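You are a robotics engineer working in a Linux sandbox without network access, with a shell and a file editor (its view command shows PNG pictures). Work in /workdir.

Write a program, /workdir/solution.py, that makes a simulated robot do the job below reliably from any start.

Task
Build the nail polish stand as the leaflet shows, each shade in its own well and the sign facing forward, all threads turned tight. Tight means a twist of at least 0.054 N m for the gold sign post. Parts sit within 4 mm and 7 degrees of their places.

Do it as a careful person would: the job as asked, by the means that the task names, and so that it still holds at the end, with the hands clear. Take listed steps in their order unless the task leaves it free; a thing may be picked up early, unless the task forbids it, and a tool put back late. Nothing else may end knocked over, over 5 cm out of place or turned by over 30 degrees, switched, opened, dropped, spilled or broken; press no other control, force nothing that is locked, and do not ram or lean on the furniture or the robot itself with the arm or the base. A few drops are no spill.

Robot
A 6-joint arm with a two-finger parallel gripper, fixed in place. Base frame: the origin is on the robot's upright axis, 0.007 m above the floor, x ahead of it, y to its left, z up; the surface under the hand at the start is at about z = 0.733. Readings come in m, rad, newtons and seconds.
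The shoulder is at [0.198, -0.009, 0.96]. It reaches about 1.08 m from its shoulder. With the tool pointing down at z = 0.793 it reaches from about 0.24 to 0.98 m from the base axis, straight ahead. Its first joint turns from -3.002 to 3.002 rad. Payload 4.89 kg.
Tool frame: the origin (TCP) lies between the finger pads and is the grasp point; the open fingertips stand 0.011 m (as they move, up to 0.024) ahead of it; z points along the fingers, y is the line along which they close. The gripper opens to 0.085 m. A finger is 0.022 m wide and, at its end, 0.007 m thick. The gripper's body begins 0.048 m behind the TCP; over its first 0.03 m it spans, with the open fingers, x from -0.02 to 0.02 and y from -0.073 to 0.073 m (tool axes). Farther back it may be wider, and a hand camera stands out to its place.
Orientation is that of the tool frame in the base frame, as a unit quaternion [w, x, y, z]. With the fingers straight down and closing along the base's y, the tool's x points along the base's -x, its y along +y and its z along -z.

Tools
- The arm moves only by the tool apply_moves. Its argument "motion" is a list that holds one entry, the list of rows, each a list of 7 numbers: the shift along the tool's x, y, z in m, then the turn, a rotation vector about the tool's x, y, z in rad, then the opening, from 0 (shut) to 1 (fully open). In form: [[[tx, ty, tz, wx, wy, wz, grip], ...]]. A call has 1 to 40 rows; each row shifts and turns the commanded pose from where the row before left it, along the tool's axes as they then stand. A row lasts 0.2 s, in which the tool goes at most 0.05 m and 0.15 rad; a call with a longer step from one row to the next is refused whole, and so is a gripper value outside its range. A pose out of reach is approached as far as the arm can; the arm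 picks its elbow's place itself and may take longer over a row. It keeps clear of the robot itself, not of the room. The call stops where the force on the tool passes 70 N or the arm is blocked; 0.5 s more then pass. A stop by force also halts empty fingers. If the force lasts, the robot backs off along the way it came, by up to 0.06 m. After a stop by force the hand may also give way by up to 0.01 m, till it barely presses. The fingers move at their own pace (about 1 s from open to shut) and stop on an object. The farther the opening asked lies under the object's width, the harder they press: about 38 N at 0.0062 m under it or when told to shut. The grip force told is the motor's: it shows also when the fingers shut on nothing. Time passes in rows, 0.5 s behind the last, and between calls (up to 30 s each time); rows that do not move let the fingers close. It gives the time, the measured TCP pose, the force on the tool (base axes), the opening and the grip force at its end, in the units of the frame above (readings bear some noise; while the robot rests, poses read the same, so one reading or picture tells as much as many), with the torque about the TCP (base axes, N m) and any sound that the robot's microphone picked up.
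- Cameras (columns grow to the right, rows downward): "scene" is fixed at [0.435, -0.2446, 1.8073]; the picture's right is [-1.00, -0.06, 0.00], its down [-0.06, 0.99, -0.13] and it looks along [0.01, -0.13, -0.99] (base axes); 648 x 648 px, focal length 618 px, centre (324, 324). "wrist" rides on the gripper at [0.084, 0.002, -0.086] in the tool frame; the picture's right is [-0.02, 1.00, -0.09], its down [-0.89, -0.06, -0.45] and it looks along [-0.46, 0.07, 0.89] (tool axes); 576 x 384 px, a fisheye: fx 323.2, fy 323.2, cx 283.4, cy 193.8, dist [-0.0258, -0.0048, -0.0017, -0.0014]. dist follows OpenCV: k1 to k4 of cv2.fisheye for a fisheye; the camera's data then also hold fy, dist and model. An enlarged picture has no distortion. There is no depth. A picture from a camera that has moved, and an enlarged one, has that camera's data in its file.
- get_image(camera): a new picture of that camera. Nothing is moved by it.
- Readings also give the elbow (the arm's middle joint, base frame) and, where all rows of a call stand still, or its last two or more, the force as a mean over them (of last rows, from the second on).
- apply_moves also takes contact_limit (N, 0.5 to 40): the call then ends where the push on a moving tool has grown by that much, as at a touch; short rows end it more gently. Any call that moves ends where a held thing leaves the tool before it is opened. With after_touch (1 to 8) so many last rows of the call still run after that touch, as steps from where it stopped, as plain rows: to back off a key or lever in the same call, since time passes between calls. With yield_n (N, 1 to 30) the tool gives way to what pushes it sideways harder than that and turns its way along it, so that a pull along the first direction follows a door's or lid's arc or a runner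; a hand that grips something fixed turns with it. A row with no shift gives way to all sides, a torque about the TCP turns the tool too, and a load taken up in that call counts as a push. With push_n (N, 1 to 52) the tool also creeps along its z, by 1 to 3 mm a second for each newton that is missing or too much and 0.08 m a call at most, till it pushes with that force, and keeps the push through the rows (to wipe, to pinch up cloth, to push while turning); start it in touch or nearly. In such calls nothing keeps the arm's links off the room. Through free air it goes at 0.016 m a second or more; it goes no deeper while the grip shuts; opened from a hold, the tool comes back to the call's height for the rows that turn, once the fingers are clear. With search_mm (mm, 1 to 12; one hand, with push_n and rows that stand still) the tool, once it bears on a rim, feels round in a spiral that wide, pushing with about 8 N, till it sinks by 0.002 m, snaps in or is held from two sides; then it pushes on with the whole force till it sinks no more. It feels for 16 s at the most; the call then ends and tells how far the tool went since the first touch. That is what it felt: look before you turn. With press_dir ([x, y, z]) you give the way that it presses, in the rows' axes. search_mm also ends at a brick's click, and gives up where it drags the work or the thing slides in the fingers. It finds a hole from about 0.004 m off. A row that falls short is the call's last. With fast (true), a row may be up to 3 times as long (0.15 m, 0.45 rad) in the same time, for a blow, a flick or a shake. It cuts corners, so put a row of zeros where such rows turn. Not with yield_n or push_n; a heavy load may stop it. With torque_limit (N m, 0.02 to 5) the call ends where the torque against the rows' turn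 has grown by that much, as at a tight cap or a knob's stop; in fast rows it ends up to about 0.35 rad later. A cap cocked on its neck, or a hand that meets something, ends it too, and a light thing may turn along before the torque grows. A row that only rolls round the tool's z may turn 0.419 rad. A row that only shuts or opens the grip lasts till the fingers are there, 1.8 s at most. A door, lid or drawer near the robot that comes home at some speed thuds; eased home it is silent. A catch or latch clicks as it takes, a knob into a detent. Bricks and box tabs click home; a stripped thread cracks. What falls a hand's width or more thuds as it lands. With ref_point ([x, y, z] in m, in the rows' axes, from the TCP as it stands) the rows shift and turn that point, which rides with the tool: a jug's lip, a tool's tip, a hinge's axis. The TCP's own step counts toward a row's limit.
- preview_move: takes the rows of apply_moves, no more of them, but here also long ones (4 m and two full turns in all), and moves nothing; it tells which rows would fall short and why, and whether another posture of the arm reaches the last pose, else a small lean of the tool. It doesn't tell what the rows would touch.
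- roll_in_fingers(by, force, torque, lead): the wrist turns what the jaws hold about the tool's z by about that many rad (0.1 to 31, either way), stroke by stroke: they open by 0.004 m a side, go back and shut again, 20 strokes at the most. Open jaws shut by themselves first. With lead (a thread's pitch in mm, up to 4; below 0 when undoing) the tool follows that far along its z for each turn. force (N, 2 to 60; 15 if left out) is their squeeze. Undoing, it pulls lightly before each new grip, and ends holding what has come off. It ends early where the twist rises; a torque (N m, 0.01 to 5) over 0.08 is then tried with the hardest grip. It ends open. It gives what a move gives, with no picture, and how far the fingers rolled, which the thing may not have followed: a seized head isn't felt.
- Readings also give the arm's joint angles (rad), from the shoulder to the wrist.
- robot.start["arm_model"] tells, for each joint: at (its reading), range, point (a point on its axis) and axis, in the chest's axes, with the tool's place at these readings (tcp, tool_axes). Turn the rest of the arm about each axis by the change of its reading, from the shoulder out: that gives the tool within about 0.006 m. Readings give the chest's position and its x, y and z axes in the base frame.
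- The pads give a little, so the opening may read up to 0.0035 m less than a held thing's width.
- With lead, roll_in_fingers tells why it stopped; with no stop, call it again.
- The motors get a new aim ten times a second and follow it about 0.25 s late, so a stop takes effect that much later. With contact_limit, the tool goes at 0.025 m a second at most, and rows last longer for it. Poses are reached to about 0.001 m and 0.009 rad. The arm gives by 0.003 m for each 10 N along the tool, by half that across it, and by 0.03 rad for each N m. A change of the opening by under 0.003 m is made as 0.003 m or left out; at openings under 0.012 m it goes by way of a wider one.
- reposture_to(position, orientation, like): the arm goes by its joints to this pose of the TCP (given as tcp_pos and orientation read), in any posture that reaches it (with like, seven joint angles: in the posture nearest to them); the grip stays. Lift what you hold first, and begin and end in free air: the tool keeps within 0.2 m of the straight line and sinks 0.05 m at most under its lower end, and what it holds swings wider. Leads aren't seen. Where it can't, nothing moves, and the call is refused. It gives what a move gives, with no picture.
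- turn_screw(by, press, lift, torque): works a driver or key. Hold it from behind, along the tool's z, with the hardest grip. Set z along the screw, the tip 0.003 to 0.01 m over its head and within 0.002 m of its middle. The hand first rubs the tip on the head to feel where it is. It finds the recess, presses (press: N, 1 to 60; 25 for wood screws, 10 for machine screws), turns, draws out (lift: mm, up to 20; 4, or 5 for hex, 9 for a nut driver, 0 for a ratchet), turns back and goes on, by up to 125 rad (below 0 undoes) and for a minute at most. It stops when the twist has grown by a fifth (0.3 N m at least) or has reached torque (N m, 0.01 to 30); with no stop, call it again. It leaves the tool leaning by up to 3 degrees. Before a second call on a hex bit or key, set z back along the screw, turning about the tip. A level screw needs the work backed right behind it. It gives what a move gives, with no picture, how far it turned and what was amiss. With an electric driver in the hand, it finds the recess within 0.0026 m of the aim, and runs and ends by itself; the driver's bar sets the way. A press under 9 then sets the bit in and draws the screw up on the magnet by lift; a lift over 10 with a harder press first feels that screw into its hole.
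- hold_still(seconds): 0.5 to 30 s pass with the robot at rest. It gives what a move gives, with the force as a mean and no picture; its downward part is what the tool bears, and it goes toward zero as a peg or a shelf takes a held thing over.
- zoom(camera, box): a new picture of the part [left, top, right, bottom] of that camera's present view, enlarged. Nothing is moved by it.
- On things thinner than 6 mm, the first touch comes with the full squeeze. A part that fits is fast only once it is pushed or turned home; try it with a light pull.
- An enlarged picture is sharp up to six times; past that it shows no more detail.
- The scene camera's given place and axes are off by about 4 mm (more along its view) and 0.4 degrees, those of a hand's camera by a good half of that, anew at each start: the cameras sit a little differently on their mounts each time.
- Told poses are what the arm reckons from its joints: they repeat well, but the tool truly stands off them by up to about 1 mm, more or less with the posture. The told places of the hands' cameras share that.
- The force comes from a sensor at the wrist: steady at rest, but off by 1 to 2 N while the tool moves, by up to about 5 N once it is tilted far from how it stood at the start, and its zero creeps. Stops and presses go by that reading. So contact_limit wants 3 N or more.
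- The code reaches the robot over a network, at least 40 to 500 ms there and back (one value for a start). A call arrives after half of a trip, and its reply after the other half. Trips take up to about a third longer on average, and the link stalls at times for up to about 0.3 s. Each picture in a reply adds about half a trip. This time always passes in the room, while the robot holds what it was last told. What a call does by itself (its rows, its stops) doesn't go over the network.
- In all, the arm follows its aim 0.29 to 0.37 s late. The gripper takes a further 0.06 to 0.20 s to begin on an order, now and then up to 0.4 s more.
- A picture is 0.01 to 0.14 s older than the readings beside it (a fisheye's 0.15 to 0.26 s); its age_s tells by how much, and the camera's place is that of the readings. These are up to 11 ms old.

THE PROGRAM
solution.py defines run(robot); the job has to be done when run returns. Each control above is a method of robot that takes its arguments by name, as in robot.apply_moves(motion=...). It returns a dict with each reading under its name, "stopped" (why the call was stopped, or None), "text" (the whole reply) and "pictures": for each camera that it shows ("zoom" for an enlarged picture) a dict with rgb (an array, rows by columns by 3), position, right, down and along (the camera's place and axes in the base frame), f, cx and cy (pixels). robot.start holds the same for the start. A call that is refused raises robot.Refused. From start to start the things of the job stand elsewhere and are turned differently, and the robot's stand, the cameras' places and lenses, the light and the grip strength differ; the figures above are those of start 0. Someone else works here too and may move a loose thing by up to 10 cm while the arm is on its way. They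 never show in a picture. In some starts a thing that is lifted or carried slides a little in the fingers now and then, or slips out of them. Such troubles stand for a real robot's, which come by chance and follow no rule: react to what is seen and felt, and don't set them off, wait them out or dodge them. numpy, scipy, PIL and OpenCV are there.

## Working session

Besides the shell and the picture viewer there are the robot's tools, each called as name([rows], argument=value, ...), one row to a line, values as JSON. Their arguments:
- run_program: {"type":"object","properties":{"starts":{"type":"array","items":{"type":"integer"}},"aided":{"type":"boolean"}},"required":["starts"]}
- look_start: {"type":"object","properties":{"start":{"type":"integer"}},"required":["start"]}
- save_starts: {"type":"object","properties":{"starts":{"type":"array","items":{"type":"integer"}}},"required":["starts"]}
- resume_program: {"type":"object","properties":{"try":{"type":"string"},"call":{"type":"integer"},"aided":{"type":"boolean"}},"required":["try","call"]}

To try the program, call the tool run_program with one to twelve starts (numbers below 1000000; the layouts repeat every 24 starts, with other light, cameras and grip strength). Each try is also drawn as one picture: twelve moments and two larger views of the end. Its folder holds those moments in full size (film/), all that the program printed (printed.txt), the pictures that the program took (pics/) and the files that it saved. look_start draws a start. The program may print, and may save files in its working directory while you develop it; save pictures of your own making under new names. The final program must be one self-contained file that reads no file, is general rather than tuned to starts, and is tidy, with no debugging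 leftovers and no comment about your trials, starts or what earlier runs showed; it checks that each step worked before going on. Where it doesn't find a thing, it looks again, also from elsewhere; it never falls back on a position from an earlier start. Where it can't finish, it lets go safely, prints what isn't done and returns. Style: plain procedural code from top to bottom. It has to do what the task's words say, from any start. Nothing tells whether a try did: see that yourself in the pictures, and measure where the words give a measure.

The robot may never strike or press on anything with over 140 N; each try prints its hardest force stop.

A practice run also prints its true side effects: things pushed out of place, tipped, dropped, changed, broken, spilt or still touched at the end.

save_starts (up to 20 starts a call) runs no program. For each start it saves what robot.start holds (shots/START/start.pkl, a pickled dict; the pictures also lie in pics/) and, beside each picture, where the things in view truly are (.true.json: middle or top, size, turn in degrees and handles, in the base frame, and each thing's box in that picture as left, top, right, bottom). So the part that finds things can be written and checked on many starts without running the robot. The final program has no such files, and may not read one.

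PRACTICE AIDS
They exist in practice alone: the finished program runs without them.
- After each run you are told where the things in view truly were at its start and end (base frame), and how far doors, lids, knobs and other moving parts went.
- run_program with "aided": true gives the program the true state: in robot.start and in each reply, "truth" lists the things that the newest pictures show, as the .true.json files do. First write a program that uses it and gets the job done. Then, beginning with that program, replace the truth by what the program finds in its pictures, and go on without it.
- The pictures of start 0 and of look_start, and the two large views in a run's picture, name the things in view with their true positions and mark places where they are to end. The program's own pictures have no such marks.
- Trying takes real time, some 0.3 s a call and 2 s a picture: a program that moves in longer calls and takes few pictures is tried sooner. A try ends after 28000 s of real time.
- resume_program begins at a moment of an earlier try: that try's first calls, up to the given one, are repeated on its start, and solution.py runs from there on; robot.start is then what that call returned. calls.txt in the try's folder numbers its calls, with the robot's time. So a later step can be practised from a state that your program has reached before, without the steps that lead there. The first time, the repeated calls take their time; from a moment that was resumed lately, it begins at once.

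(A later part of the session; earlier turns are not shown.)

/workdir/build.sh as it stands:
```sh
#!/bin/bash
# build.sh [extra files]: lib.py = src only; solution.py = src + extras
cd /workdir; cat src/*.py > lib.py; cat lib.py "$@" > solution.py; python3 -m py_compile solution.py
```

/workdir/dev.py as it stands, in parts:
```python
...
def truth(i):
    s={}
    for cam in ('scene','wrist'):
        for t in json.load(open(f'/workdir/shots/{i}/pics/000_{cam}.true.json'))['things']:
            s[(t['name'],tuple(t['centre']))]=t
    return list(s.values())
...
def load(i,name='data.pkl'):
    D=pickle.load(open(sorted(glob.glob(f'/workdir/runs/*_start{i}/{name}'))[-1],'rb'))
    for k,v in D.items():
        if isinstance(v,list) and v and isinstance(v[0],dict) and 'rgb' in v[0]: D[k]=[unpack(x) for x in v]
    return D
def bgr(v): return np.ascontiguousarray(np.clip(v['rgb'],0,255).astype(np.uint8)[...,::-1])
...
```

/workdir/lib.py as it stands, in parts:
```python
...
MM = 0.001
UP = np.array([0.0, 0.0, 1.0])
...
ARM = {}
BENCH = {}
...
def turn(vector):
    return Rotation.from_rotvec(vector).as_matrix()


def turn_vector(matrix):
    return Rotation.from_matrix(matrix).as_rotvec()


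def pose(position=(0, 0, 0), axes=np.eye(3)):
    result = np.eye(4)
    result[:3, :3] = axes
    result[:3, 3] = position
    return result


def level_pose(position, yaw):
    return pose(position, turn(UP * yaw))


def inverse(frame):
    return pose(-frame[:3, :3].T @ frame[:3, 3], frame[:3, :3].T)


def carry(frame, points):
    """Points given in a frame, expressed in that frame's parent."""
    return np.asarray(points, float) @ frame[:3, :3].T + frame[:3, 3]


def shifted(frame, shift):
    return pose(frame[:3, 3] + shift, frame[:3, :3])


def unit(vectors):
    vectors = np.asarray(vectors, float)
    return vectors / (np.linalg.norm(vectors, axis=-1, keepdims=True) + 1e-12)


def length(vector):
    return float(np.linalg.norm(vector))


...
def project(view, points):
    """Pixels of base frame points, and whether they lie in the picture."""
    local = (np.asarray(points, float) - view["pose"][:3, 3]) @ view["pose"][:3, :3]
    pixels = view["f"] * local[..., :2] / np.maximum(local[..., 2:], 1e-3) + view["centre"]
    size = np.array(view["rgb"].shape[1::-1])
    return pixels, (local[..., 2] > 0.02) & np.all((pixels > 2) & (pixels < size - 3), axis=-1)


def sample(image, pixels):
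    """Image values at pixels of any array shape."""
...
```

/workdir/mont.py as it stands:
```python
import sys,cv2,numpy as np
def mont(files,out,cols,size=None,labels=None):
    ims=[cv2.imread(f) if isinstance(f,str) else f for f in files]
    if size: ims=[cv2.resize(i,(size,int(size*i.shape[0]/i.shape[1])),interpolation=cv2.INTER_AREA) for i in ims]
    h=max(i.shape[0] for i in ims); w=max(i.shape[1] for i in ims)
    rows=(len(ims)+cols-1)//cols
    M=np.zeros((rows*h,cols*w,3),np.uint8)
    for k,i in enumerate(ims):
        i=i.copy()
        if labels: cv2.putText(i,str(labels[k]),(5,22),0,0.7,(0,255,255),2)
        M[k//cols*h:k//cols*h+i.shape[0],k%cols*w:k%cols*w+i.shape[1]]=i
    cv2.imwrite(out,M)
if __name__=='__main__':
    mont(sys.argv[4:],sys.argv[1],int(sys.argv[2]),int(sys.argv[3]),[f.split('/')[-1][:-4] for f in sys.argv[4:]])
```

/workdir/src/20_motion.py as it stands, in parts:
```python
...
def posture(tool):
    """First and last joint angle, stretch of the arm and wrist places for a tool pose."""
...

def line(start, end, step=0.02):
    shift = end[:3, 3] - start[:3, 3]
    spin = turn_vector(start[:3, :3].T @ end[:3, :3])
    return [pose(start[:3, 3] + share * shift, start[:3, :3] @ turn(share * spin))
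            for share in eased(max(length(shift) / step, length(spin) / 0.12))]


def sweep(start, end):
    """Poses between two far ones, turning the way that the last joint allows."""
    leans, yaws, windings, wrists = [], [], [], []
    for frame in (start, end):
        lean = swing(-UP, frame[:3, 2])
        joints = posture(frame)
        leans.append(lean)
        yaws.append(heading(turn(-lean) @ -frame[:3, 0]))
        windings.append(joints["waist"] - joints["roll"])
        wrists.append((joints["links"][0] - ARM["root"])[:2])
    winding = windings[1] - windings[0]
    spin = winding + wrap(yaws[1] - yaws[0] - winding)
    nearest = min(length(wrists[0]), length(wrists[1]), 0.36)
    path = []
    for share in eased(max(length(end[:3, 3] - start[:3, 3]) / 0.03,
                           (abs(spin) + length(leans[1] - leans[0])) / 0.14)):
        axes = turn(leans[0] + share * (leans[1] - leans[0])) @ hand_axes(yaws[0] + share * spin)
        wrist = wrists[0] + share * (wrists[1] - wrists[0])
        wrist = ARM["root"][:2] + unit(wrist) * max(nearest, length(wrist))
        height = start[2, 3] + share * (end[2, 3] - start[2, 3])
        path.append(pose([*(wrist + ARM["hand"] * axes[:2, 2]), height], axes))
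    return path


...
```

View /workdir/tmp/a.png

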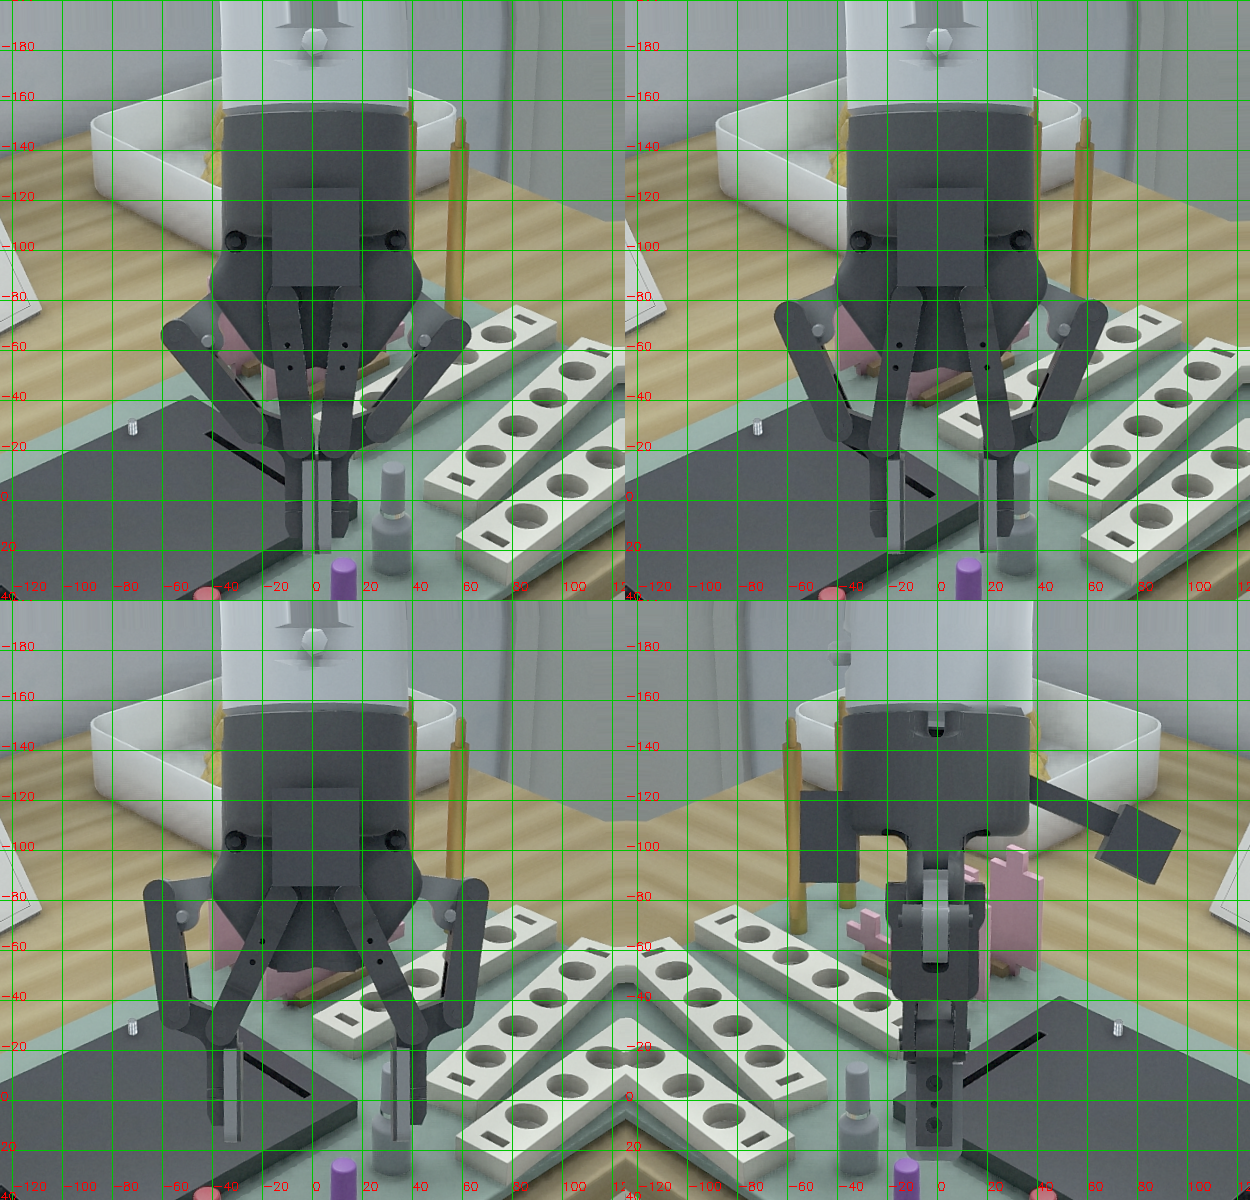

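View /workdir/tmp/b.png

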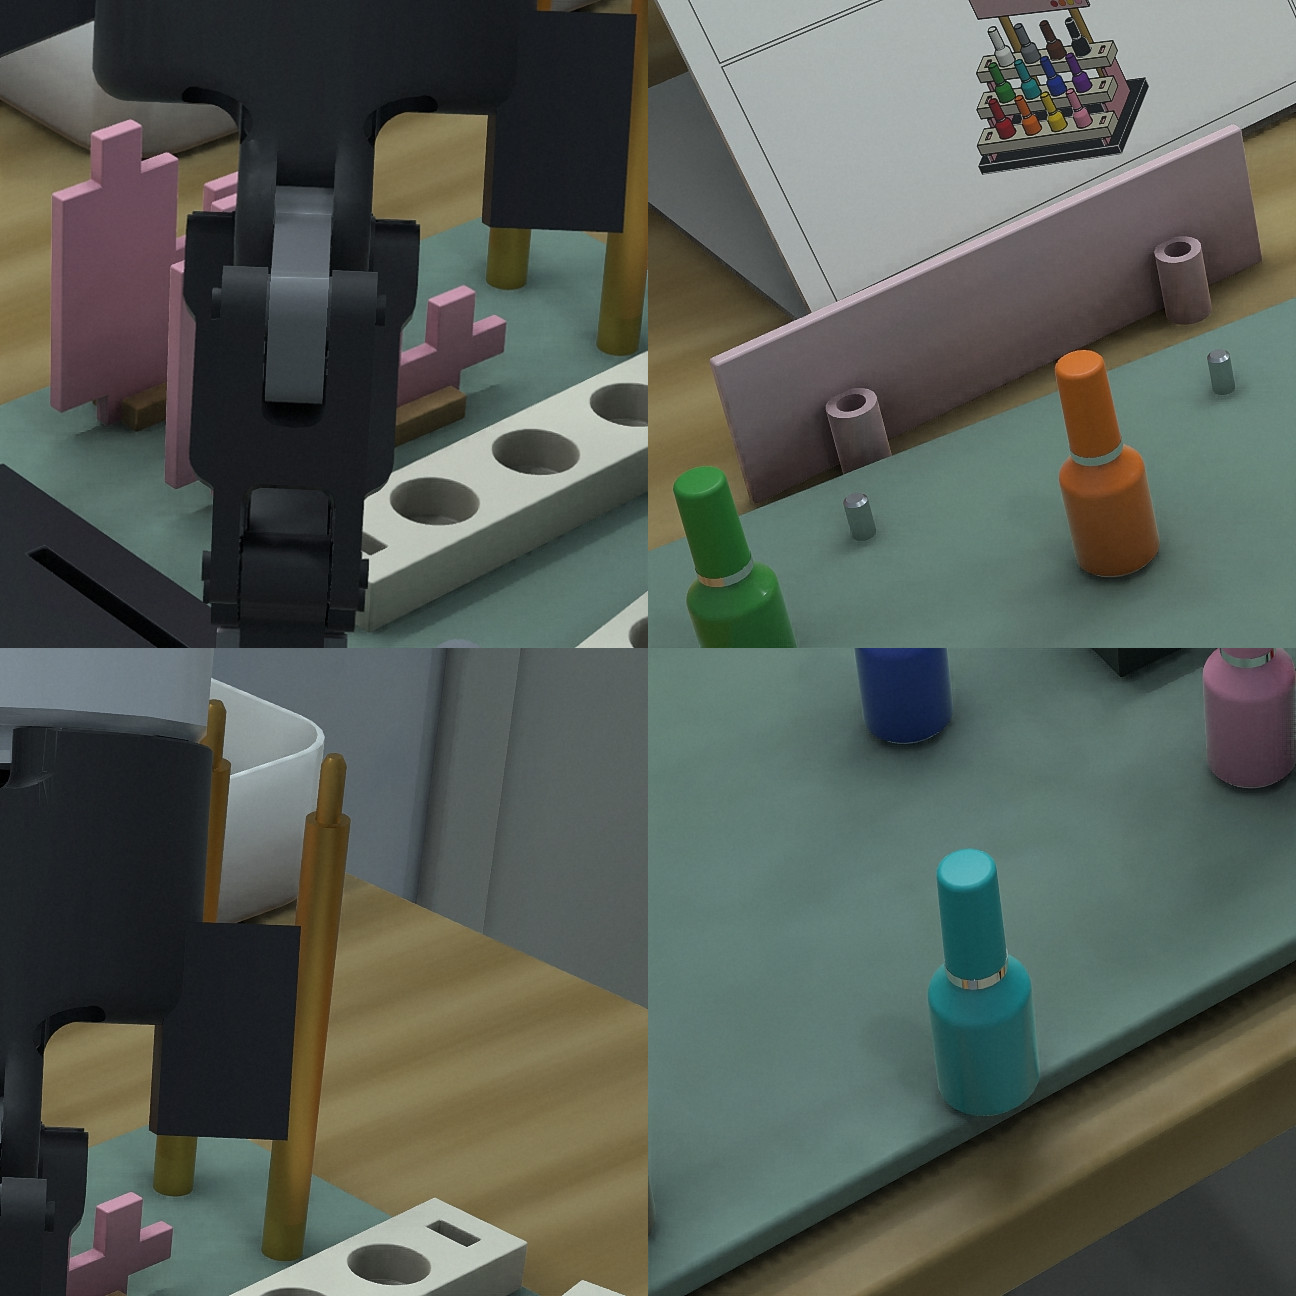

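```bash
cd /workdir; python3 - <<'E'
s=open('src/20_motion.py').read()
s=s.replace('''        path.append(pose([*(wrist + ARM["hand"] * axes[:2, 2]), height], axes))
''','''        frame = pose([*(wrist + ARM["hand"] * axes[:2, 2]), height], axes)
        inward = np.append(unit(ARM["root"][:2] - wrist), 0)
        for _ in range(80):
            if share < 1 and posture(frame)["stretch"] > 0.988:
                frame = shifted(frame, 2 * MM * inward)
            else:
                break
        path += line(path[-1] if path else start, frame, 0.045, 0.145)
''')
s=s.replace('def line(start, end, step=0.02):','def line(start, end, step=0.02, angle=0.12):').replace('length(spin) / 0.12))]','length(spin) / angle))]')
open('src/20_motion.py','w').write(s)
E
cat > src/40_shapes.py <<'E'

# -------------------------------------------------------------------- shapes
# The kit's proportions in mm; its true size is measured on the base plate. All
# frames have x to the right, y to the rear and z up, as the part is built in.

MAT_MIDDLE, MAT_HALF = np.array([0, -28.7]) * MM, np.array([374.5, 159]) * MM
PLATE_HALF = np.array([115.6, 81.8]) * MM
KIT = dict(
    plate_x=115.6, plate_y=81.8, plate_h=12.5, slot_x=94.6, slot_y=-10.0, slot_w=3.4, slot_l=49.2,
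    stud_x=58.1, stud_y=70.8, stud_r=2.6, stud_h=9.0,
    post_r=6.3, post_h=152.0, pin_r=3.3, pin_h=171.0,
    side_w=3.0, tongue_l=48.6, tongue_h=9.5, step_l=44.4, step_h=31.0, first_h=23.0,
    tab_l=8.3, tab_h=15.0,
    rail_x=108.0, rail_y=19.25, rail_h=17.3, well_pitch=42.1, well_r=12.8, eye_w=3.6, eye_l=8.7,
    body_r=12.05, body_h=32.0, neck_h=38.0, cap_r=7.2, top_r=6.3, top_h=70.3,
    sign_x=91.5, sign_h=54.2, sign_back=-7.0, sign_front=-12.0, socket_r=7.3, socket_h=22.0,
    bore_r=4.0)


def slab_edges(outline, low, high, axes=(0, 1, 2), hole=False):
    """Edge samples (point, tangent, both face normals) of an extruded outline.

    The outline runs anticlockwise; of a hole only the upper rim is kept."""
    outline, rows = np.array(outline, float), []
    for before, start, end in zip(np.roll(outline, 1, 0), outline, np.roll(outline, -1, 0)):
        came, goes = unit(start - before), unit(end - start)
        wall = np.array([goes[1], -goes[0], 0]) * (-1 if hole else 1)
        count = max(1, round(length(end - start) / 3.5))
        for share in (np.arange(count) + 0.5) / count:
            for height, face in [(high, UP)] if hole else [(high, UP), (low, -UP)]:
                rows.append([[*(start + share * (end - start)), height], [*goes, 0], wall, face])
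        if not hole and came[0] * goes[1] - came[1] * goes[0] > 0:
            count = max(2, round((high - low) / 3.5))
            for share in (np.arange(count) + 0.75) / (count + 0.5):
                rows.append([[*start, low + share * (high - low)], UP, wall, [came[1], -came[0], 0]])
    return np.array(rows, float)[:, :, np.argsort(axes)]


def lathe_edges(profile, middle=(0, 0)):
    """Edge samples of a turned shape whose (radius, height) profile runs upward."""
    profile, rows = np.array(profile, float), []
    slopes = unit(np.diff(profile, axis=0))
    normals = slopes[:, ::-1] * [1, -1]

    def spun(pair, angle):
        return [pair[0] * np.cos(angle), pair[0] * np.sin(angle), pair[1]]

    for start, end, slope, normal in zip(profile, profile[1:], slopes, normals):
        count = round(abs(end[1] - start[1]) / 3.5) if normal[0] > 0 else 0
        for share in (np.arange(count) + 0.5) / max(count, 1):
            for angle in np.arange(32) * np.pi / 16:
                rows.append([spun(start + share * (end - start), angle), spun(slope, angle),
                             spun(normal, angle - np.pi / 32), spun(normal, angle + np.pi / 32)])
    for ring, below, above in zip(profile[1:], normals, normals[1:]):
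        for angle in np.linspace(0, 2 * np.pi, max(10, round(2.2 * ring[0])), endpoint=False):
            rows.append([spun(ring, angle), spun([1, 0], angle + np.pi / 2),
                         spun(below, angle), spun(above, angle)])
    rows = np.array(rows)
    rows[:, 0, :2] += middle
    return rows


def oblong(half_x, half_y, x=0.0, y=0.0):
    return np.array([[-1, -1], [1, -1], [1, 1], [-1, 1]]) * [half_x, half_y] + [x, y]


def block(half_x, half_y, low, high, x=0.0, y=0.0):
    """A solid box as middle, half sizes and a flag that it is not round."""
    return [x, y, (low + high) / 2, half_x, half_y, (high - low) / 2, 0]


def drum(radius, low, high, x=0.0, y=0.0):
    return [x, y, (low + high) / 2, radius, radius, (high - low) / 2, 1]


def plate_shape(k):
    edges = [slab_edges(oblong(k["plate_x"], k["plate_y"]), -k["plate_h"], 0)]
    solids = [block(k["plate_x"], k["plate_y"], -k["plate_h"], 0)]
    radius, height = k["stud_r"], k["stud_h"]
    for end in (-1, 1):
        slot = oblong(k["slot_w"], k["slot_l"], end * k["slot_x"], k["slot_y"])
        stud = (end * k["stud_x"], k["stud_y"])
        edges += [slab_edges(slot, 0, 0, hole=True),
                  lathe_edges([(radius, 0), (radius, height - 0.6), (radius - 0.6, height),
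                               (0, height)], stud)]
        solids.append(drum(radius, 0, height, *stud))
    return edges, solids


def post_shape(k):
    profile = [(0, 0), (k["post_r"], 0), (k["post_r"], k["post_h"]), (k["pin_r"], k["post_h"])]
    pin = [(k["pin_r"], k["post_h"]), (k["pin_r"], k["pin_h"] - 2), (k["pin_r"] - 1.2, k["pin_h"]),
           (0, k["pin_h"])]
    return ([lathe_edges(profile), lathe_edges(pin)],
            [drum(k["post_r"], 0, k["post_h"]), drum(k["pin_r"], k["post_h"], k["pin_h"] - 1)])


def side_shape(k):
    half, foot = k["step_l"] / 2, k["tongue_h"]
    outline = [(-3 * half, foot), (-k["tongue_l"], foot), (-k["tongue_l"], 0), (k["tongue_l"], 0),
               (k["tongue_l"], foot), (3 * half, foot)]
    solids = [block(k["side_w"], k["tongue_l"], 0, foot + 2)]
    for row in (2, 1, 0):
        y, z = (row - 1) * k["step_l"], k["first_h"] + row * k["step_h"]
        outline += [(y + half, z), (y + k["tab_l"], z), (y + k["tab_l"], z + k["tab_h"]),
                    (y - k["tab_l"], z + k["tab_h"]), (y - k["tab_l"], z), (y - half, z)]
        solids += [block(k["side_w"], half, foot, z, 0, y),
                   block(k["side_w"], k["tab_l"], z - 2, z + k["tab_h"], 0, y)]
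    return [slab_edges(outline, -k["side_w"], k["side_w"], axes=(1, 2, 0))], solids


def rail_shape(k):
    top, radius = k["rail_h"], k["well_r"]
    edges = [slab_edges(oblong(k["rail_x"], k["rail_y"]), 0, top)]
    edges += [slab_edges(oblong(k["eye_w"], k["eye_l"], end * k["slot_x"]), 0, top, hole=True)
              for end in (-1, 1)]
    edges += [lathe_edges([(radius + 1, top), (radius, top), (radius, top - 1)],
                          ((column - 1.5) * k["well_pitch"], 0)) for column in range(4)]
    return edges, [block(k["rail_x"], k["rail_y"], 0, top)]


def bottle_shape(k):
    body, shoulder, neck = k["body_r"], k["body_h"], k["neck_h"]
    profile = [(0, 0), (body - 1.5, 0), (body, 1.8), (body, shoulder),
               (body - 1.6, 0.45 * shoulder + 0.55 * neck), (k["cap_r"], neck)]
    cap = [(k["cap_r"], neck), (k["top_r"], k["top_h"] - 1.3), (k["top_r"] - 1.2, k["top_h"]),
           (0, k["top_h"])]
    return ([lathe_edges(profile), lathe_edges(cap)],
            [drum(body, 1, shoulder + 1), drum(k["top_r"] + 0.3, shoulder, k["top_h"] - 0.6)])


def sign_shape(k):
    depth, y = (k["sign_back"] - k["sign_front"]) / 2, (k["sign_back"] + k["sign_front"]) / 2
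    edges = [slab_edges(oblong(k["sign_x"], depth, 0, y), 0, k["sign_h"])]
    solids = [block(k["sign_x"], depth, 0, k["sign_h"], 0, y)]
    for x in (-k["stud_x"], k["stud_x"]):
        edges.append(lathe_edges([(0, 0), (k["socket_r"], 0), (k["socket_r"], k["socket_h"]),
                                  (k["bore_r"], k["socket_h"]), (k["bore_r"], 0)], (x, 0)))
        solids.append(drum(k["socket_r"], 0, k["socket_h"], x))
    return edges, solids


def in_metres(solids, scale=1.0):
    return np.array(solids, float) * ([scale * MM] * 6 + [1])


def build_shapes(scale):
    """Edge samples and solids of every kind of part, at the kit's true size."""
    makers = dict(plate=plate_shape, post=post_shape, side=side_shape, rail=rail_shape,
                  bottle=bottle_shape, sign=sign_shape)
    BENCH.update(scale=scale, edges={}, solids={})
    for kind, maker in makers.items():
        edges, solids = maker(KIT)
        BENCH["edges"][kind] = np.concatenate(edges) * np.array([scale * MM, 1, 1, 1])[:, None]
        BENCH["solids"][kind] = in_metres(solids, scale)


def size(name):
    return KIT[name] * BENCH["scale"] * MM


def fingertip(width):
    """How far the fingertips stand ahead of the TCP at this opening."""
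    return np.sqrt(0.0575 ** 2 - (width / 2 - 0.0057) ** 2) - 0.033


def hand_solids(width):
    """The gripper and its camera as boxes in the tool frame; the pads come first."""
    gap, tip = width / 2 / MM, fingertip(width) / MM
    elbow = 62 + 0.26 * gap
    solids = [block(11, 3.4, tip - 38, tip, 0, hand * (gap + 3.4)) for hand in (-1, 1)]
    for hand in (-1, 1):
        solids += [block(7.5, 3.2, tip - 38, tip - 6, 0, hand * (gap + 9.8)),
                   block(14, 7, tip - 50, tip - 37, 0, hand * (gap + 8)),
                   block(14, 15, tip - 58, tip - 43, 0, hand * (gap + 17))]
        for share in (0.3, 0.65, 1.0):
            inner, outer = gap + 3 + share * (4 - gap), gap + 32 + share * (elbow - gap - 32)
            low = tip - 58 - 38 * share
            solids.append(block(19.5, (outer - inner) / 2, low - 8 * share, low + 14, 0,
                                hand * (outer + inner) / 2))
    solids += [block(14, 22, -90, -49), block(20, 43, -106, -72), drum(39, -240, -104),
               block(12, 19, -124, -85, -43), block(20, 22, -122, -80, 80),
               block(18, 8, -130, -106, 55)]
    return in_metres(solids)


def placed(solids, frame):
    """Solids as frames, half sizes and round flags in the frame's parent."""
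    frames = np.repeat(frame[None], len(solids), axis=0)
    frames[:, :3, 3] = carry(frame, solids[:, :3])
    return frames, solids[:, 3:6], solids[:, 6] > 0


def body_of(part):
    return placed(BENCH["solids"][part["kind"]], part["pose"])


def joined(bodies):
    return tuple(np.concatenate(column) for column in zip(*bodies))


def within(body, points):
    """Points in the frame of each solid: an array of solids by points by 3."""
    return (points[None] - body[0][:, None, :3, 3]) @ body[0][:, :3, :3]


def distances(body, points):
    """Signed distance of each point to the nearest solid."""
    local = within(body, points)
    over = np.abs(local) - body[1][:, None]
    over[body[2], :, 0] = np.linalg.norm(local[body[2], :, :2], axis=-1) - body[1][body[2], :1]
    over[body[2], :, 1] = -1.0
    return (np.linalg.norm(np.maximum(over, 0), axis=-1) + np.minimum(over.max(axis=-1), 0)).min(axis=0)


def hidden(body, points, eye, swell):
    """Whether solids, grown by swell, lie between each point and the eye."""
    half = (body[1] + swell)[:, None]
    start = within(body, points)
    ray = within(body, eye[None]) - start + 1e-9
    one, other = (-half - start) / ray, (half - start) / ray
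    enter, leave = np.minimum(one, other).max(axis=-1), np.maximum(one, other).min(axis=-1)
    square = (ray[..., :2] ** 2).sum(axis=-1)
    nearest = -(start[..., :2] * ray[..., :2]).sum(axis=-1) / square
    chord = nearest ** 2 - ((start[..., :2] ** 2).sum(axis=-1) - half[..., 0] ** 2) / square
    chord = np.where(body[2][:, None], np.sqrt(np.maximum(chord, 0)), np.inf)
    enter, leave = np.maximum(enter, nearest - chord), np.minimum(leave, nearest + chord)
    return (np.maximum(enter, 0) < np.minimum(leave, 0.9)).any(axis=0)

E
cat > src/45_fit.py <<'E'

# ------------------------------------------------- fitting shapes to pictures

def visible_edges(part, view, others=None):
    """Samples of the part's outline and sharp creases that a view can show."""
    edges, frame = BENCH["edges"][part["kind"]], part["pose"]
    eye = view["pose"][:3, 3]
    sight = unit(carry(inverse(frame), eye) - edges[:, 0])
    facing = np.einsum("nk,njk->nj", sight, edges[:, 2:])
    outline = (facing[:, 0] > 0) != (facing[:, 1] > 0)
    crease = (facing.min(axis=1) > 0.12) & ((edges[:, 2] * edges[:, 3]).sum(axis=1) < 0.1)
    chosen = np.flatnonzero((outline | crease) & (np.abs((sight * edges[:, 1]).sum(axis=1)) < 0.97))
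    points = carry(frame, edges[chosen, 0])
    pixels, seen = project(view, points)
    if seen.any():
        seen &= ~hidden(body_of(part), points, eye, -0.6 * MM)
        if others is not None:
            seen &= ~hidden(others, points + 2 * MM * unit(eye - points), eye, 0.5 * MM)
        if view["tool"] is not None:
            seen &= ~hidden(placed(hand_solids(view["width"])[:-3], view["tool"]), points, eye, MM)
    edges, points, pixels = edges[chosen[seen]], points[seen], pixels[seen]
    along = unit(project(view, points + MM * edges[:, 1] @ frame[:3, :3].T)[0] - pixels)
    normal = along[:, ::-1] * [1, -1]
    outward = project(view, points + MM * (edges[:, 2] + edges[:, 3]) @ frame[:3, :3].T)[0] - pixels
    normal *= np.where((normal * outward).sum(axis=1) < 0, -1, 1)[:, None]
    return dict(view=view, local=edges[:, 0], pixels=pixels, along=along, normal=normal,
                outline=outline[chosen[seen]],
                metres=(points - eye) @ view["pose"][:3, 2] / view["f"])


def seek_edges(found, reach):
    """Add the three clearest picture edges across each sample, with their worth."""
    span = int(np.clip(reach / np.median(found["metres"]), 4, 70))
    ticks = np.arange(-span - 4, span + 5)
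    spots = (found["pixels"][:, None, None] + found["normal"][:, None, None] * ticks[:, None, None]
             + found["along"][:, None, None] * np.array([-2.4, -1.2, 0, 1.2, 2.4])[:, None])
    profile = sample(found["view"]["rgb"], spots).mean(axis=2)
    slope = np.linalg.norm(ndimage.gaussian_filter1d(profile, 0.8, axis=1, order=1), axis=-1)
    before, here, after = slope[:, 3:-5], slope[:, 4:-4], slope[:, 5:-3]
    contrast = here / (profile[:, 4:-4].mean(axis=-1) + 30)
    worth = np.where((here > before) & (here >= after), contrast ** 2 / (contrast ** 2 + 0.05 ** 2), 0)
    offset = ticks[4:-4] + 0.5 * (after - before) / np.maximum(2 * here - before - after, 1e-6)
    best = np.argsort(-worth * (1 - 0.3 * np.abs(ticks[4:-4]) / span), axis=1)[:, :3]
    found.update(offsets=np.take_along_axis(offset, best, 1), worth=np.take_along_axis(worth, best, 1))
    return found


def edge_errors(found, frame, spread, grow=1.0):
    """Per sample: its place, its distance from the likeliest edge, that one's gradient, a weight."""
    view, points = found["view"], carry(frame, found["local"] * grow)
    pixels = project(view, points)[0]
    moved = ((pixels - found["pixels"]) * found["normal"]).sum(axis=1)
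    misses = (moved[:, None] - found["offsets"]) * found["metres"][:, None]
    spread = np.maximum(spread, 0.7 * found["metres"])[:, None]
    weights = found["worth"] / (1 + (misses / spread) ** 2) ** 2
    pick = np.arange(len(points)), weights.argmax(axis=1)
    lean = ((pixels - view["centre"]) * found["normal"]).sum(axis=1) / view["f"]
    gradient = np.column_stack([found["normal"], -lean]) @ view["pose"][:3, :3].T
    return points, misses[pick], gradient, weights[pick]


def gather_edges(part, views, others, reach):
    found = [visible_edges(part, view, others) for view in views]
    return [seek_edges(each, reach) for each in found if len(each["local"]) > 5]


def fit(part, views, freedom, reaches, others=None, about=None):
    """Move a part onto its edges in the views; returns how well they match, 0 to 1.

    freedom gives the likely error of its pose (three shifts, three turns) in the
    frame about, which by default is level and at the part's origin."""
    about = pose(part["pose"][:3, 3]) if about is None else about
    first, change = inverse(about) @ part["pose"], np.zeros(6)
    stiffness = np.diag((MM / np.maximum(freedom, 1e-7)) ** 2)
    for reach in reaches:
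        found = gather_edges(part, views, others, reach)
        if not found:
            return 0.0
        for spread in reach * np.array([0.8, 0.6, 0.45, 0.35, 0.3]):
            points, misses, gradient, weights = joined(
                [edge_errors(each, part["pose"], spread) for each in found])
            gradient = gradient @ about[:3, :3]
            arms = carry(inverse(about), points) - change[:3]
            slopes = np.hstack([gradient, np.cross(arms, gradient)])
            change -= np.linalg.solve(slopes.T * weights @ slopes + stiffness,
                                      slopes.T @ (weights * misses) + stiffness @ change)
            part["pose"] = about @ pose(change[:3], turn(change[3:])) @ first
    weights = np.concatenate([edge_errors(each, part["pose"], 1.5 * MM)[3] for each in found])
    return float(weights.sum() / (len(weights) + 5))


def fit_lens(plate, views, reaches):
    """Solve for the plate's pose, the kit's size and the hand camera's true mounting."""
    stiffness = np.diag((MM / np.array([1, 1, 1, 1, 0.05] + [0.004] * 3 + [0.008] * 3)) ** 2)
    for reach in reaches:
        found, grow = gather_edges(plate, views, None, reach), 1.0
        if not found:
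            return 0.0
        for spread in reach * np.array([0.8, 0.6, 0.45, 0.35, 0.3, 0.3]):
            rows = []
            for each in found:
                points, misses, gradient, weights = edge_errors(each, plate["pose"], spread, grow)
                arms, camera = points - plate["pose"][:3, 3], each["view"]["pose"]
                local = gradient @ camera[:3, :3]
                rows.append((np.column_stack([gradient, np.cross(arms, gradient)[:, 2],
                                              (arms * gradient).sum(axis=1), -local,
                                              -np.cross(carry(inverse(camera), points), local)]),
                             misses, weights))
            slopes, misses, weights = joined(rows)
            known = np.r_[np.zeros(4), BENCH["scale"] * grow - 1,
                          ARM["lens"][:3, 3], turn_vector(ARM["lens"][:3, :3])]
            step = -np.linalg.solve(slopes.T * weights @ slopes + stiffness,
                                    slopes.T @ (weights * misses) + stiffness @ known)
            plate["pose"] = shifted(plate["pose"], step[:3]) @ pose(axes=turn(UP * step[3]))
            grow *= 1 + step[4]
            ARM["lens"] = ARM["lens"] @ pose(step[5:8], turn(step[8:]))
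            for view in views:
                view["pose"] = view["told"] @ ARM["lens"]
        build_shapes(BENCH["scale"] * grow)
    return float(np.concatenate([edge_errors(each, plate["pose"], 1.5 * MM, grow)[3]
                                 for each in found]).mean())

E
./build.sh; cat >> dev.py <<'E'
def draw(v,parts,others=None,z=1,crop=None):
    import lib
    im=cv2.resize(bgr(v),None,fx=z,fy=z,interpolation=cv2.INTER_CUBIC)
    for p in parts:
        e=lib.visible_edges(p,v,others)
        for q,o in zip(e['pixels'],e['outline']):
            cv2.circle(im,tuple(int(round(((a+.5)*z-.5)*16)) for a in q),12,(0,255,255) if o else (0,0,255),-1,cv2.LINE_AA,4)
    return im
def calib(D,verbose=False):
    import lib
    from lib import ARM,BENCH,MM
    ARM['lens']=np.eye(4);ARM['mount']=D['mount'];lib.build_shapes(1.)
    plate=dict(kind='plate',pose=D['F'].copy())
    q=lib.fit(plate,D['cal'],[.05,.05,.02,0,0,.2],[.03,.02,.012])
    q2=lib.fit_lens(plate,D['cal'],[.012,.008,.004,.002,.0015])
    for k,V in D.items():
        if isinstance(V,list):
            for v in V:
                if v['tool'] is not None: v['pose']=v['told']@ARM['lens']
    if verbose: print('q %.2f %.2f'%(q,q2),'scale %.4f'%BENCH['scale'],plate['pose'][:3,3],'lens',(ARM['lens'][:3,3]*1000).round(2),(lib.turn_vector(ARM['lens'][:3,:3])*1000).round(1))
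    return plate
E
python3 -c "
from dev import *
from lib import *
for i,n in ((0,'data.pkl'),(1,'data.pkl'),(12,'geo.pkl')):
    D=load(i,n);t=time.time();plate=calib(D,1);print(time.time()-t)
    for v in D['cal']:
        p=dict(plate);q=fit(p,[v],[.01,.01,.01,0,0,.1],[.002]);print('  %.2f'%q,((p['pose']-plate['pose'])[:3,3]*1000).round(2))
mont([draw(v,[plate]) for v in D['plate'][:3]+D['cal'][1:4]],'tmp/a.png',3)
"
```

```text
q 0.57 0.77 scale 1.0025 [ 0.4694 -0.4313  0.7617] lens [-0.57 -0.49 -2.83] [-0.4  3.3 -0.9]
0.6346166133880615
  0.81 [ 0.21  0.37 -0.69]
  0.85 [-0.2   0.02  0.11]
  0.77 [-0.31 -0.2   0.4 ]
  0.78 [ 0.14 -0.36  0.  ]
  0.74 [ 0.09 -0.06  0.15]
  0.76 [-0.16  0.5  -0.46]
  0.74 [-0.07 -0.16  0.42]
q 0.42 0.77 scale 0.9829 [ 0.4334 -0.5538  0.7764] lens [ 2.01  1.6  -1.81] [2.  1.3 2.2]
0.6204690933227539
  0.77 [ 0.06  0.18 -0.15]
  0.83 [-0.05 -0.31 -0.09]
  0.76 [ 0.24 -0.49 -0.55]
  0.76 [-0.02  0.31 -0.03]
  0.75 [ 0.3  -0.15  0.54]
  0.77 [0.04 0.09 0.12]
  0.76 [-0.09  0.03  0.12]
q 0.44 0.82 scale 1.0286 [ 0.5659 -0.513   0.7702] lens [ 1.86 -1.25  0.84] [ 3.5 -4.   5.4]
0.6230382919311523
  0.85 [-0.13  0.03  0.23]
  0.82 [-0.16  0.01 -0.06]
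  0.80 [ 0.3  -0.1  -0.45]
  0.80 [ 0.06  0.31 -0.09]
  0.82 [-0.13 -0.   -0.25]
  0.82 [ 0.01 -0.14 -0.03]
  0.87 [ 0.15 -1.11  0.31]
```

View /workdir/tmp/a.png

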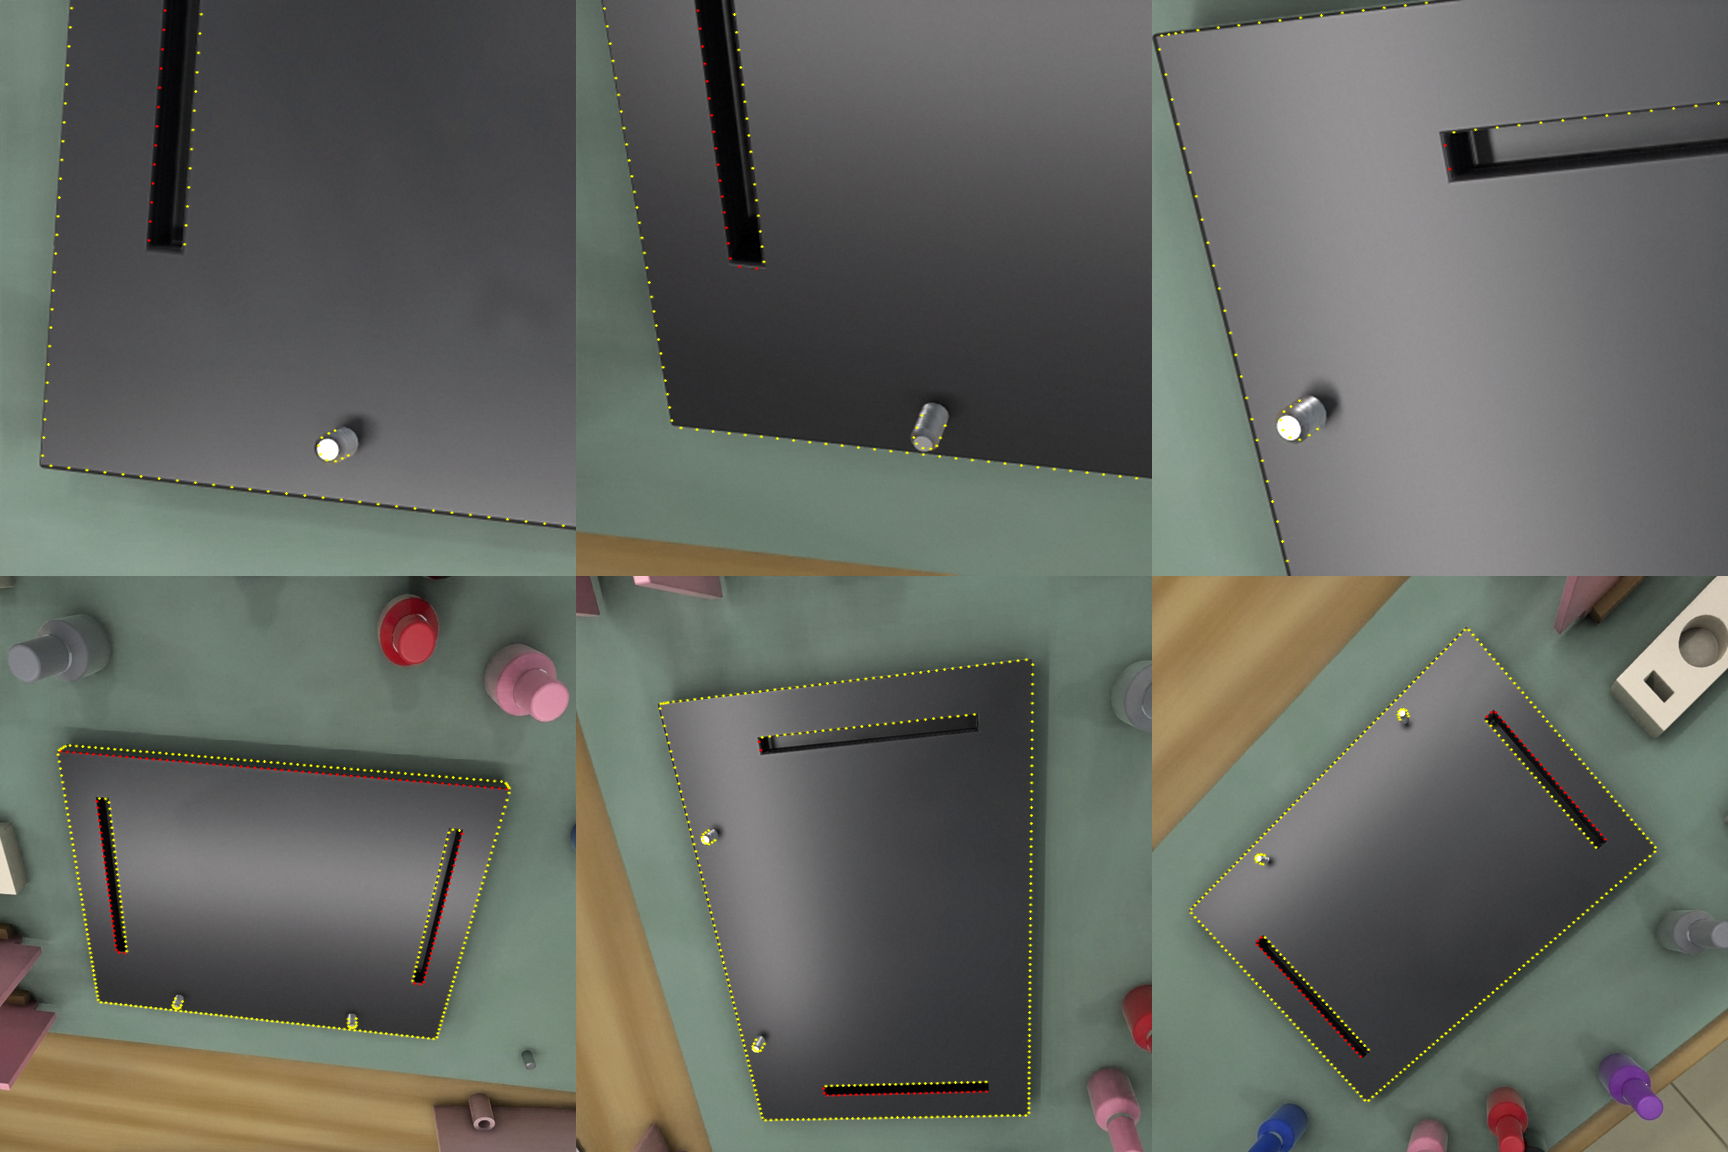

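```bash
cd /workdir; cat > ba.py <<'E'
from dev import *
import lib
from lib import *
from scipy.spatial import cKDTree
def truth_parts(i):
    P=[]
    for t in truth(i%24):
        kind={'side':'side','rail':'rail','polish':'bottle'}.get(t['name'].split()[-1])
        if kind and not t['tilt']: P.append(dict(kind=kind,name=t['name'].split()[0],pose=level_pose([*t['centre'][:2],t['foot_top_z'][0]],np.radians(t['yaw']))))
    return P
def others_of(p,parts): return joined([body_of(q) for q in parts if q is not p])
def ba(parts,views,keys,reaches,sv=(.0004,.0007),sf=1e-6,fixscale=False):
    for v in views: v.setdefault('corr',np.zeros(6));v.setdefault('f0',v['f'])
    nk=len(keys);N=nk+8+6*len(parts)+6*len(views);df=views[0]['f']/views[0]['f0']-1
    for reach in reaches:
        s=BENCH['scale'];E0=dict(BENCH['edges']);dE=[]
        for k in keys:
            KIT[k]+=1e-5;build_shapes(s);dE.append({a:(BENCH['edges'][a][:,0]-E0[a][:,0])/1e-8 for a in E0});KIT[k]-=1e-5
        build_shapes(s);trees={a:cKDTree(E0[a][:,0]) for a in E0}
        H=np.zeros((N,N));b=np.zeros(N);rs=[]
        for ip,p in enumerate(parts):
            oth=others_of(p,parts) if len(parts)>1 else None
            for iv,v in enumerate(views):
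                for e in gather_edges(p,[v],oth,reach):
                    pts,m,g,w=edge_errors(e,p['pose'],reach*.4);idx=trees[p['kind']].query(e['local'])[1]
                    w=w*np.clip(.0005/e['metres'],0,2)**2*4
                    J=np.zeros((len(m),N));gl=g@p['pose'][:3,:3];C=v['pose'];gc=g@C[:3,:3];pc=carry(inverse(C),pts)
                    for j in range(nk): J[:,j]=(dE[j][p['kind']][idx]*gl).sum(1)
                    Jc=np.c_[-gc,-np.cross(pc,gc)]
                    J[:,nk]=(e['local']*gl).sum(1);J[:,nk+1]=(pc[:,:2]*gc[:,:2]).sum(1);J[:,nk+2:nk+8]=Jc
                    o=nk+8+6*ip;J[:,o:o+6]=np.c_[g,np.cross(pts-p['pose'][:3,3],g)]
                    o=nk+8+6*len(parts)+6*iv;J[:,o:o+6]=Jc
                    nz=np.flatnonzero(np.abs(J).sum(0));Jn=J[:,nz]
                    H[np.ix_(nz,nz)]+=Jn.T*w@Jn;b[nz]+=Jn.T@(w*m);rs.append(m)
        sig=np.r_[[.002]*nk,1e-7 if fixscale else .05,sf,[.004]*3,[.008]*3,[.01,.01,.01,1e-6,1e-6,.1]*len(parts),([sv[0]]*3+[sv[1]]*3)*len(views)]
        known=np.r_[np.zeros(nk+1),df,ARM['lens'][:3,3],turn_vector(ARM['lens'][:3,:3]),np.zeros(6*len(parts)),np.concatenate([v['corr'] for v in views])]
        K=np.diag((MM/sig)**2);x=-np.linalg.solve(H+K,b+K@known)
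        for j,k in enumerate(keys): KIT[k]+=x[j]*1000
        build_shapes(s*(1+x[nk]));df+=x[nk+1];ARM['lens']=ARM['lens']@pose(x[nk+2:nk+5],turn(x[nk+5:nk+8]))
        for ip,p in enumerate(parts):
            d=x[nk+8+6*ip:][:6];p['pose']=pose(p['pose'][:3,3]+d[:3],turn(d[3:])@p['pose'][:3,:3])
        for iv,v in enumerate(views):
            v['corr']=v['corr']+x[nk+8+6*len(parts)+6*iv:][:6];v['pose']=v['told']@ARM['lens']@pose(v['corr'][:3],turn(v['corr'][3:]));v['f']=v['f0']*(1+df)
    print('med res %.3f'%(np.median(np.abs(np.concatenate(rs)))*1000),'scale %.4f df %.4f'%(BENCH['scale'],df),'lens',(ARM['lens'][:3,3]*1000).round(2),(turn_vector(ARM['lens'][:3,:3])*1000).round(1),'corr rms',(np.std([v['corr'] for v in views],0)*1000).round(2))
E
cat > tmp/t.py <<'E'
import sys;sys.path.insert(0,'/workdir')
from ba import *
for i in (0,1):
  for sv,sf in (((1e-6,1e-6),1e-6),((.0004,.0007),1e-6),((.0004,.0007),.01)):
    D=load(i);plate=calib(D);parts=truth_parts(i);T0=[p['pose'].copy() for p in parts];V=D['cal']+D['survey']
    ba(parts+[plate],V,[],[.004,.003,.003,.002,.002,.002],sv,sf)
    e=np.array([(p['pose']-t)[:3,3] for p,t in zip(parts,T0)])*1000;print('  ',e.mean(0),e.std(0),plate['pose'][:3,3])
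D=load(12,'geo.pkl');plate=calib(D);parts=truth_parts(12)
post=dict(kind='post',pose=pose(D['post_at']-UP*.09));sign=dict(kind='sign',pose=level_pose(D['sign_at']-UP*.028,0.1))
for p in (post,sign): print(fit(p,D[p['kind']],[.03,.03,.001,0,0,.3],[.03,.02,.01,.005,.003]),p['pose'][:3,3])
parts+=[post,sign]
pickle.dump(parts,open('tmp/p12.pkl','wb'))
mont([draw(v,parts) for v in D['side'][:2]+D['post'][:1]+D['sign'][:2]+D['bottle'][:1]],'tmp/a.png',3)
E
time python3 tmp/t.py
```

```text
med res 0.328 scale 1.0141 df -0.0000 lens [ 0.12  0.83 -6.53] [ 1.7  1.3 -1.1] corr rms [0. 0. 0. 0. 0. 0.]
   [ 0.1995  0.0088 -0.3221] [0.2979 0.2648 0.6817] [ 0.4694 -0.4311  0.7611]
med res 0.282 scale 1.0138 df 0.0000 lens [ 0.2   0.42 -6.37] [ 1.1  1.  -1.3] corr rms [0.14 0.17 0.18 0.27 0.34 0.53]
   [ 0.1439  0.0802 -0.7142] [0.3043 0.2726 0.7404] [ 0.4693 -0.4311  0.7609]
med res 0.283 scale 1.0137 df 0.0022 lens [ 0.18  0.26 -7.08] [ 0.7  1.  -1.3] corr rms [0.15 0.17 0.2  0.26 0.35 0.52]
   [ 0.1419  0.0778 -0.8122] [0.3096 0.2717 0.7185] [ 0.4693 -0.4311  0.7608]
med res 0.280 scale 0.9832 df 0.0000 lens [ 1.62  0.55 -1.66] [-0.6  2.6  1.3] corr rms [0. 0. 0. 0. 0. 0.]
   [-0.5419 -0.0948 -0.7317] [0.2261 0.2519 0.4947] [ 0.4334 -0.5542  0.7762]
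med res 0.241 scale 0.9830 df 0.0000 lens [ 1.83  0.49 -1.71] [-0.6  2.3  1.3] corr rms [0.15 0.19 0.29 0.47 0.37 0.56]
   [-0.3625 -0.0143 -0.7195] [0.2061 0.2504 0.4318] [ 0.4337 -0.5541  0.7762]
med res 0.241 scale 0.9829 df 0.0016 lens [ 1.85  0.4  -2.18] [-0.7  2.2  1.3] corr rms [0.15 0.19 0.28 0.47 0.38 0.56]
   [-0.363  -0.02   -0.7975] [0.2019 0.2476 0.435 ] [ 0.4336 -0.554   0.7762]
0.10006612344132988 [ 0.1905 -0.613   0.7541]
0.7005943062496834 [ 0.8106 -0.6489  0.7408]
real	0m32.709s
user	0m32.696s
sys	0m0.292s
```

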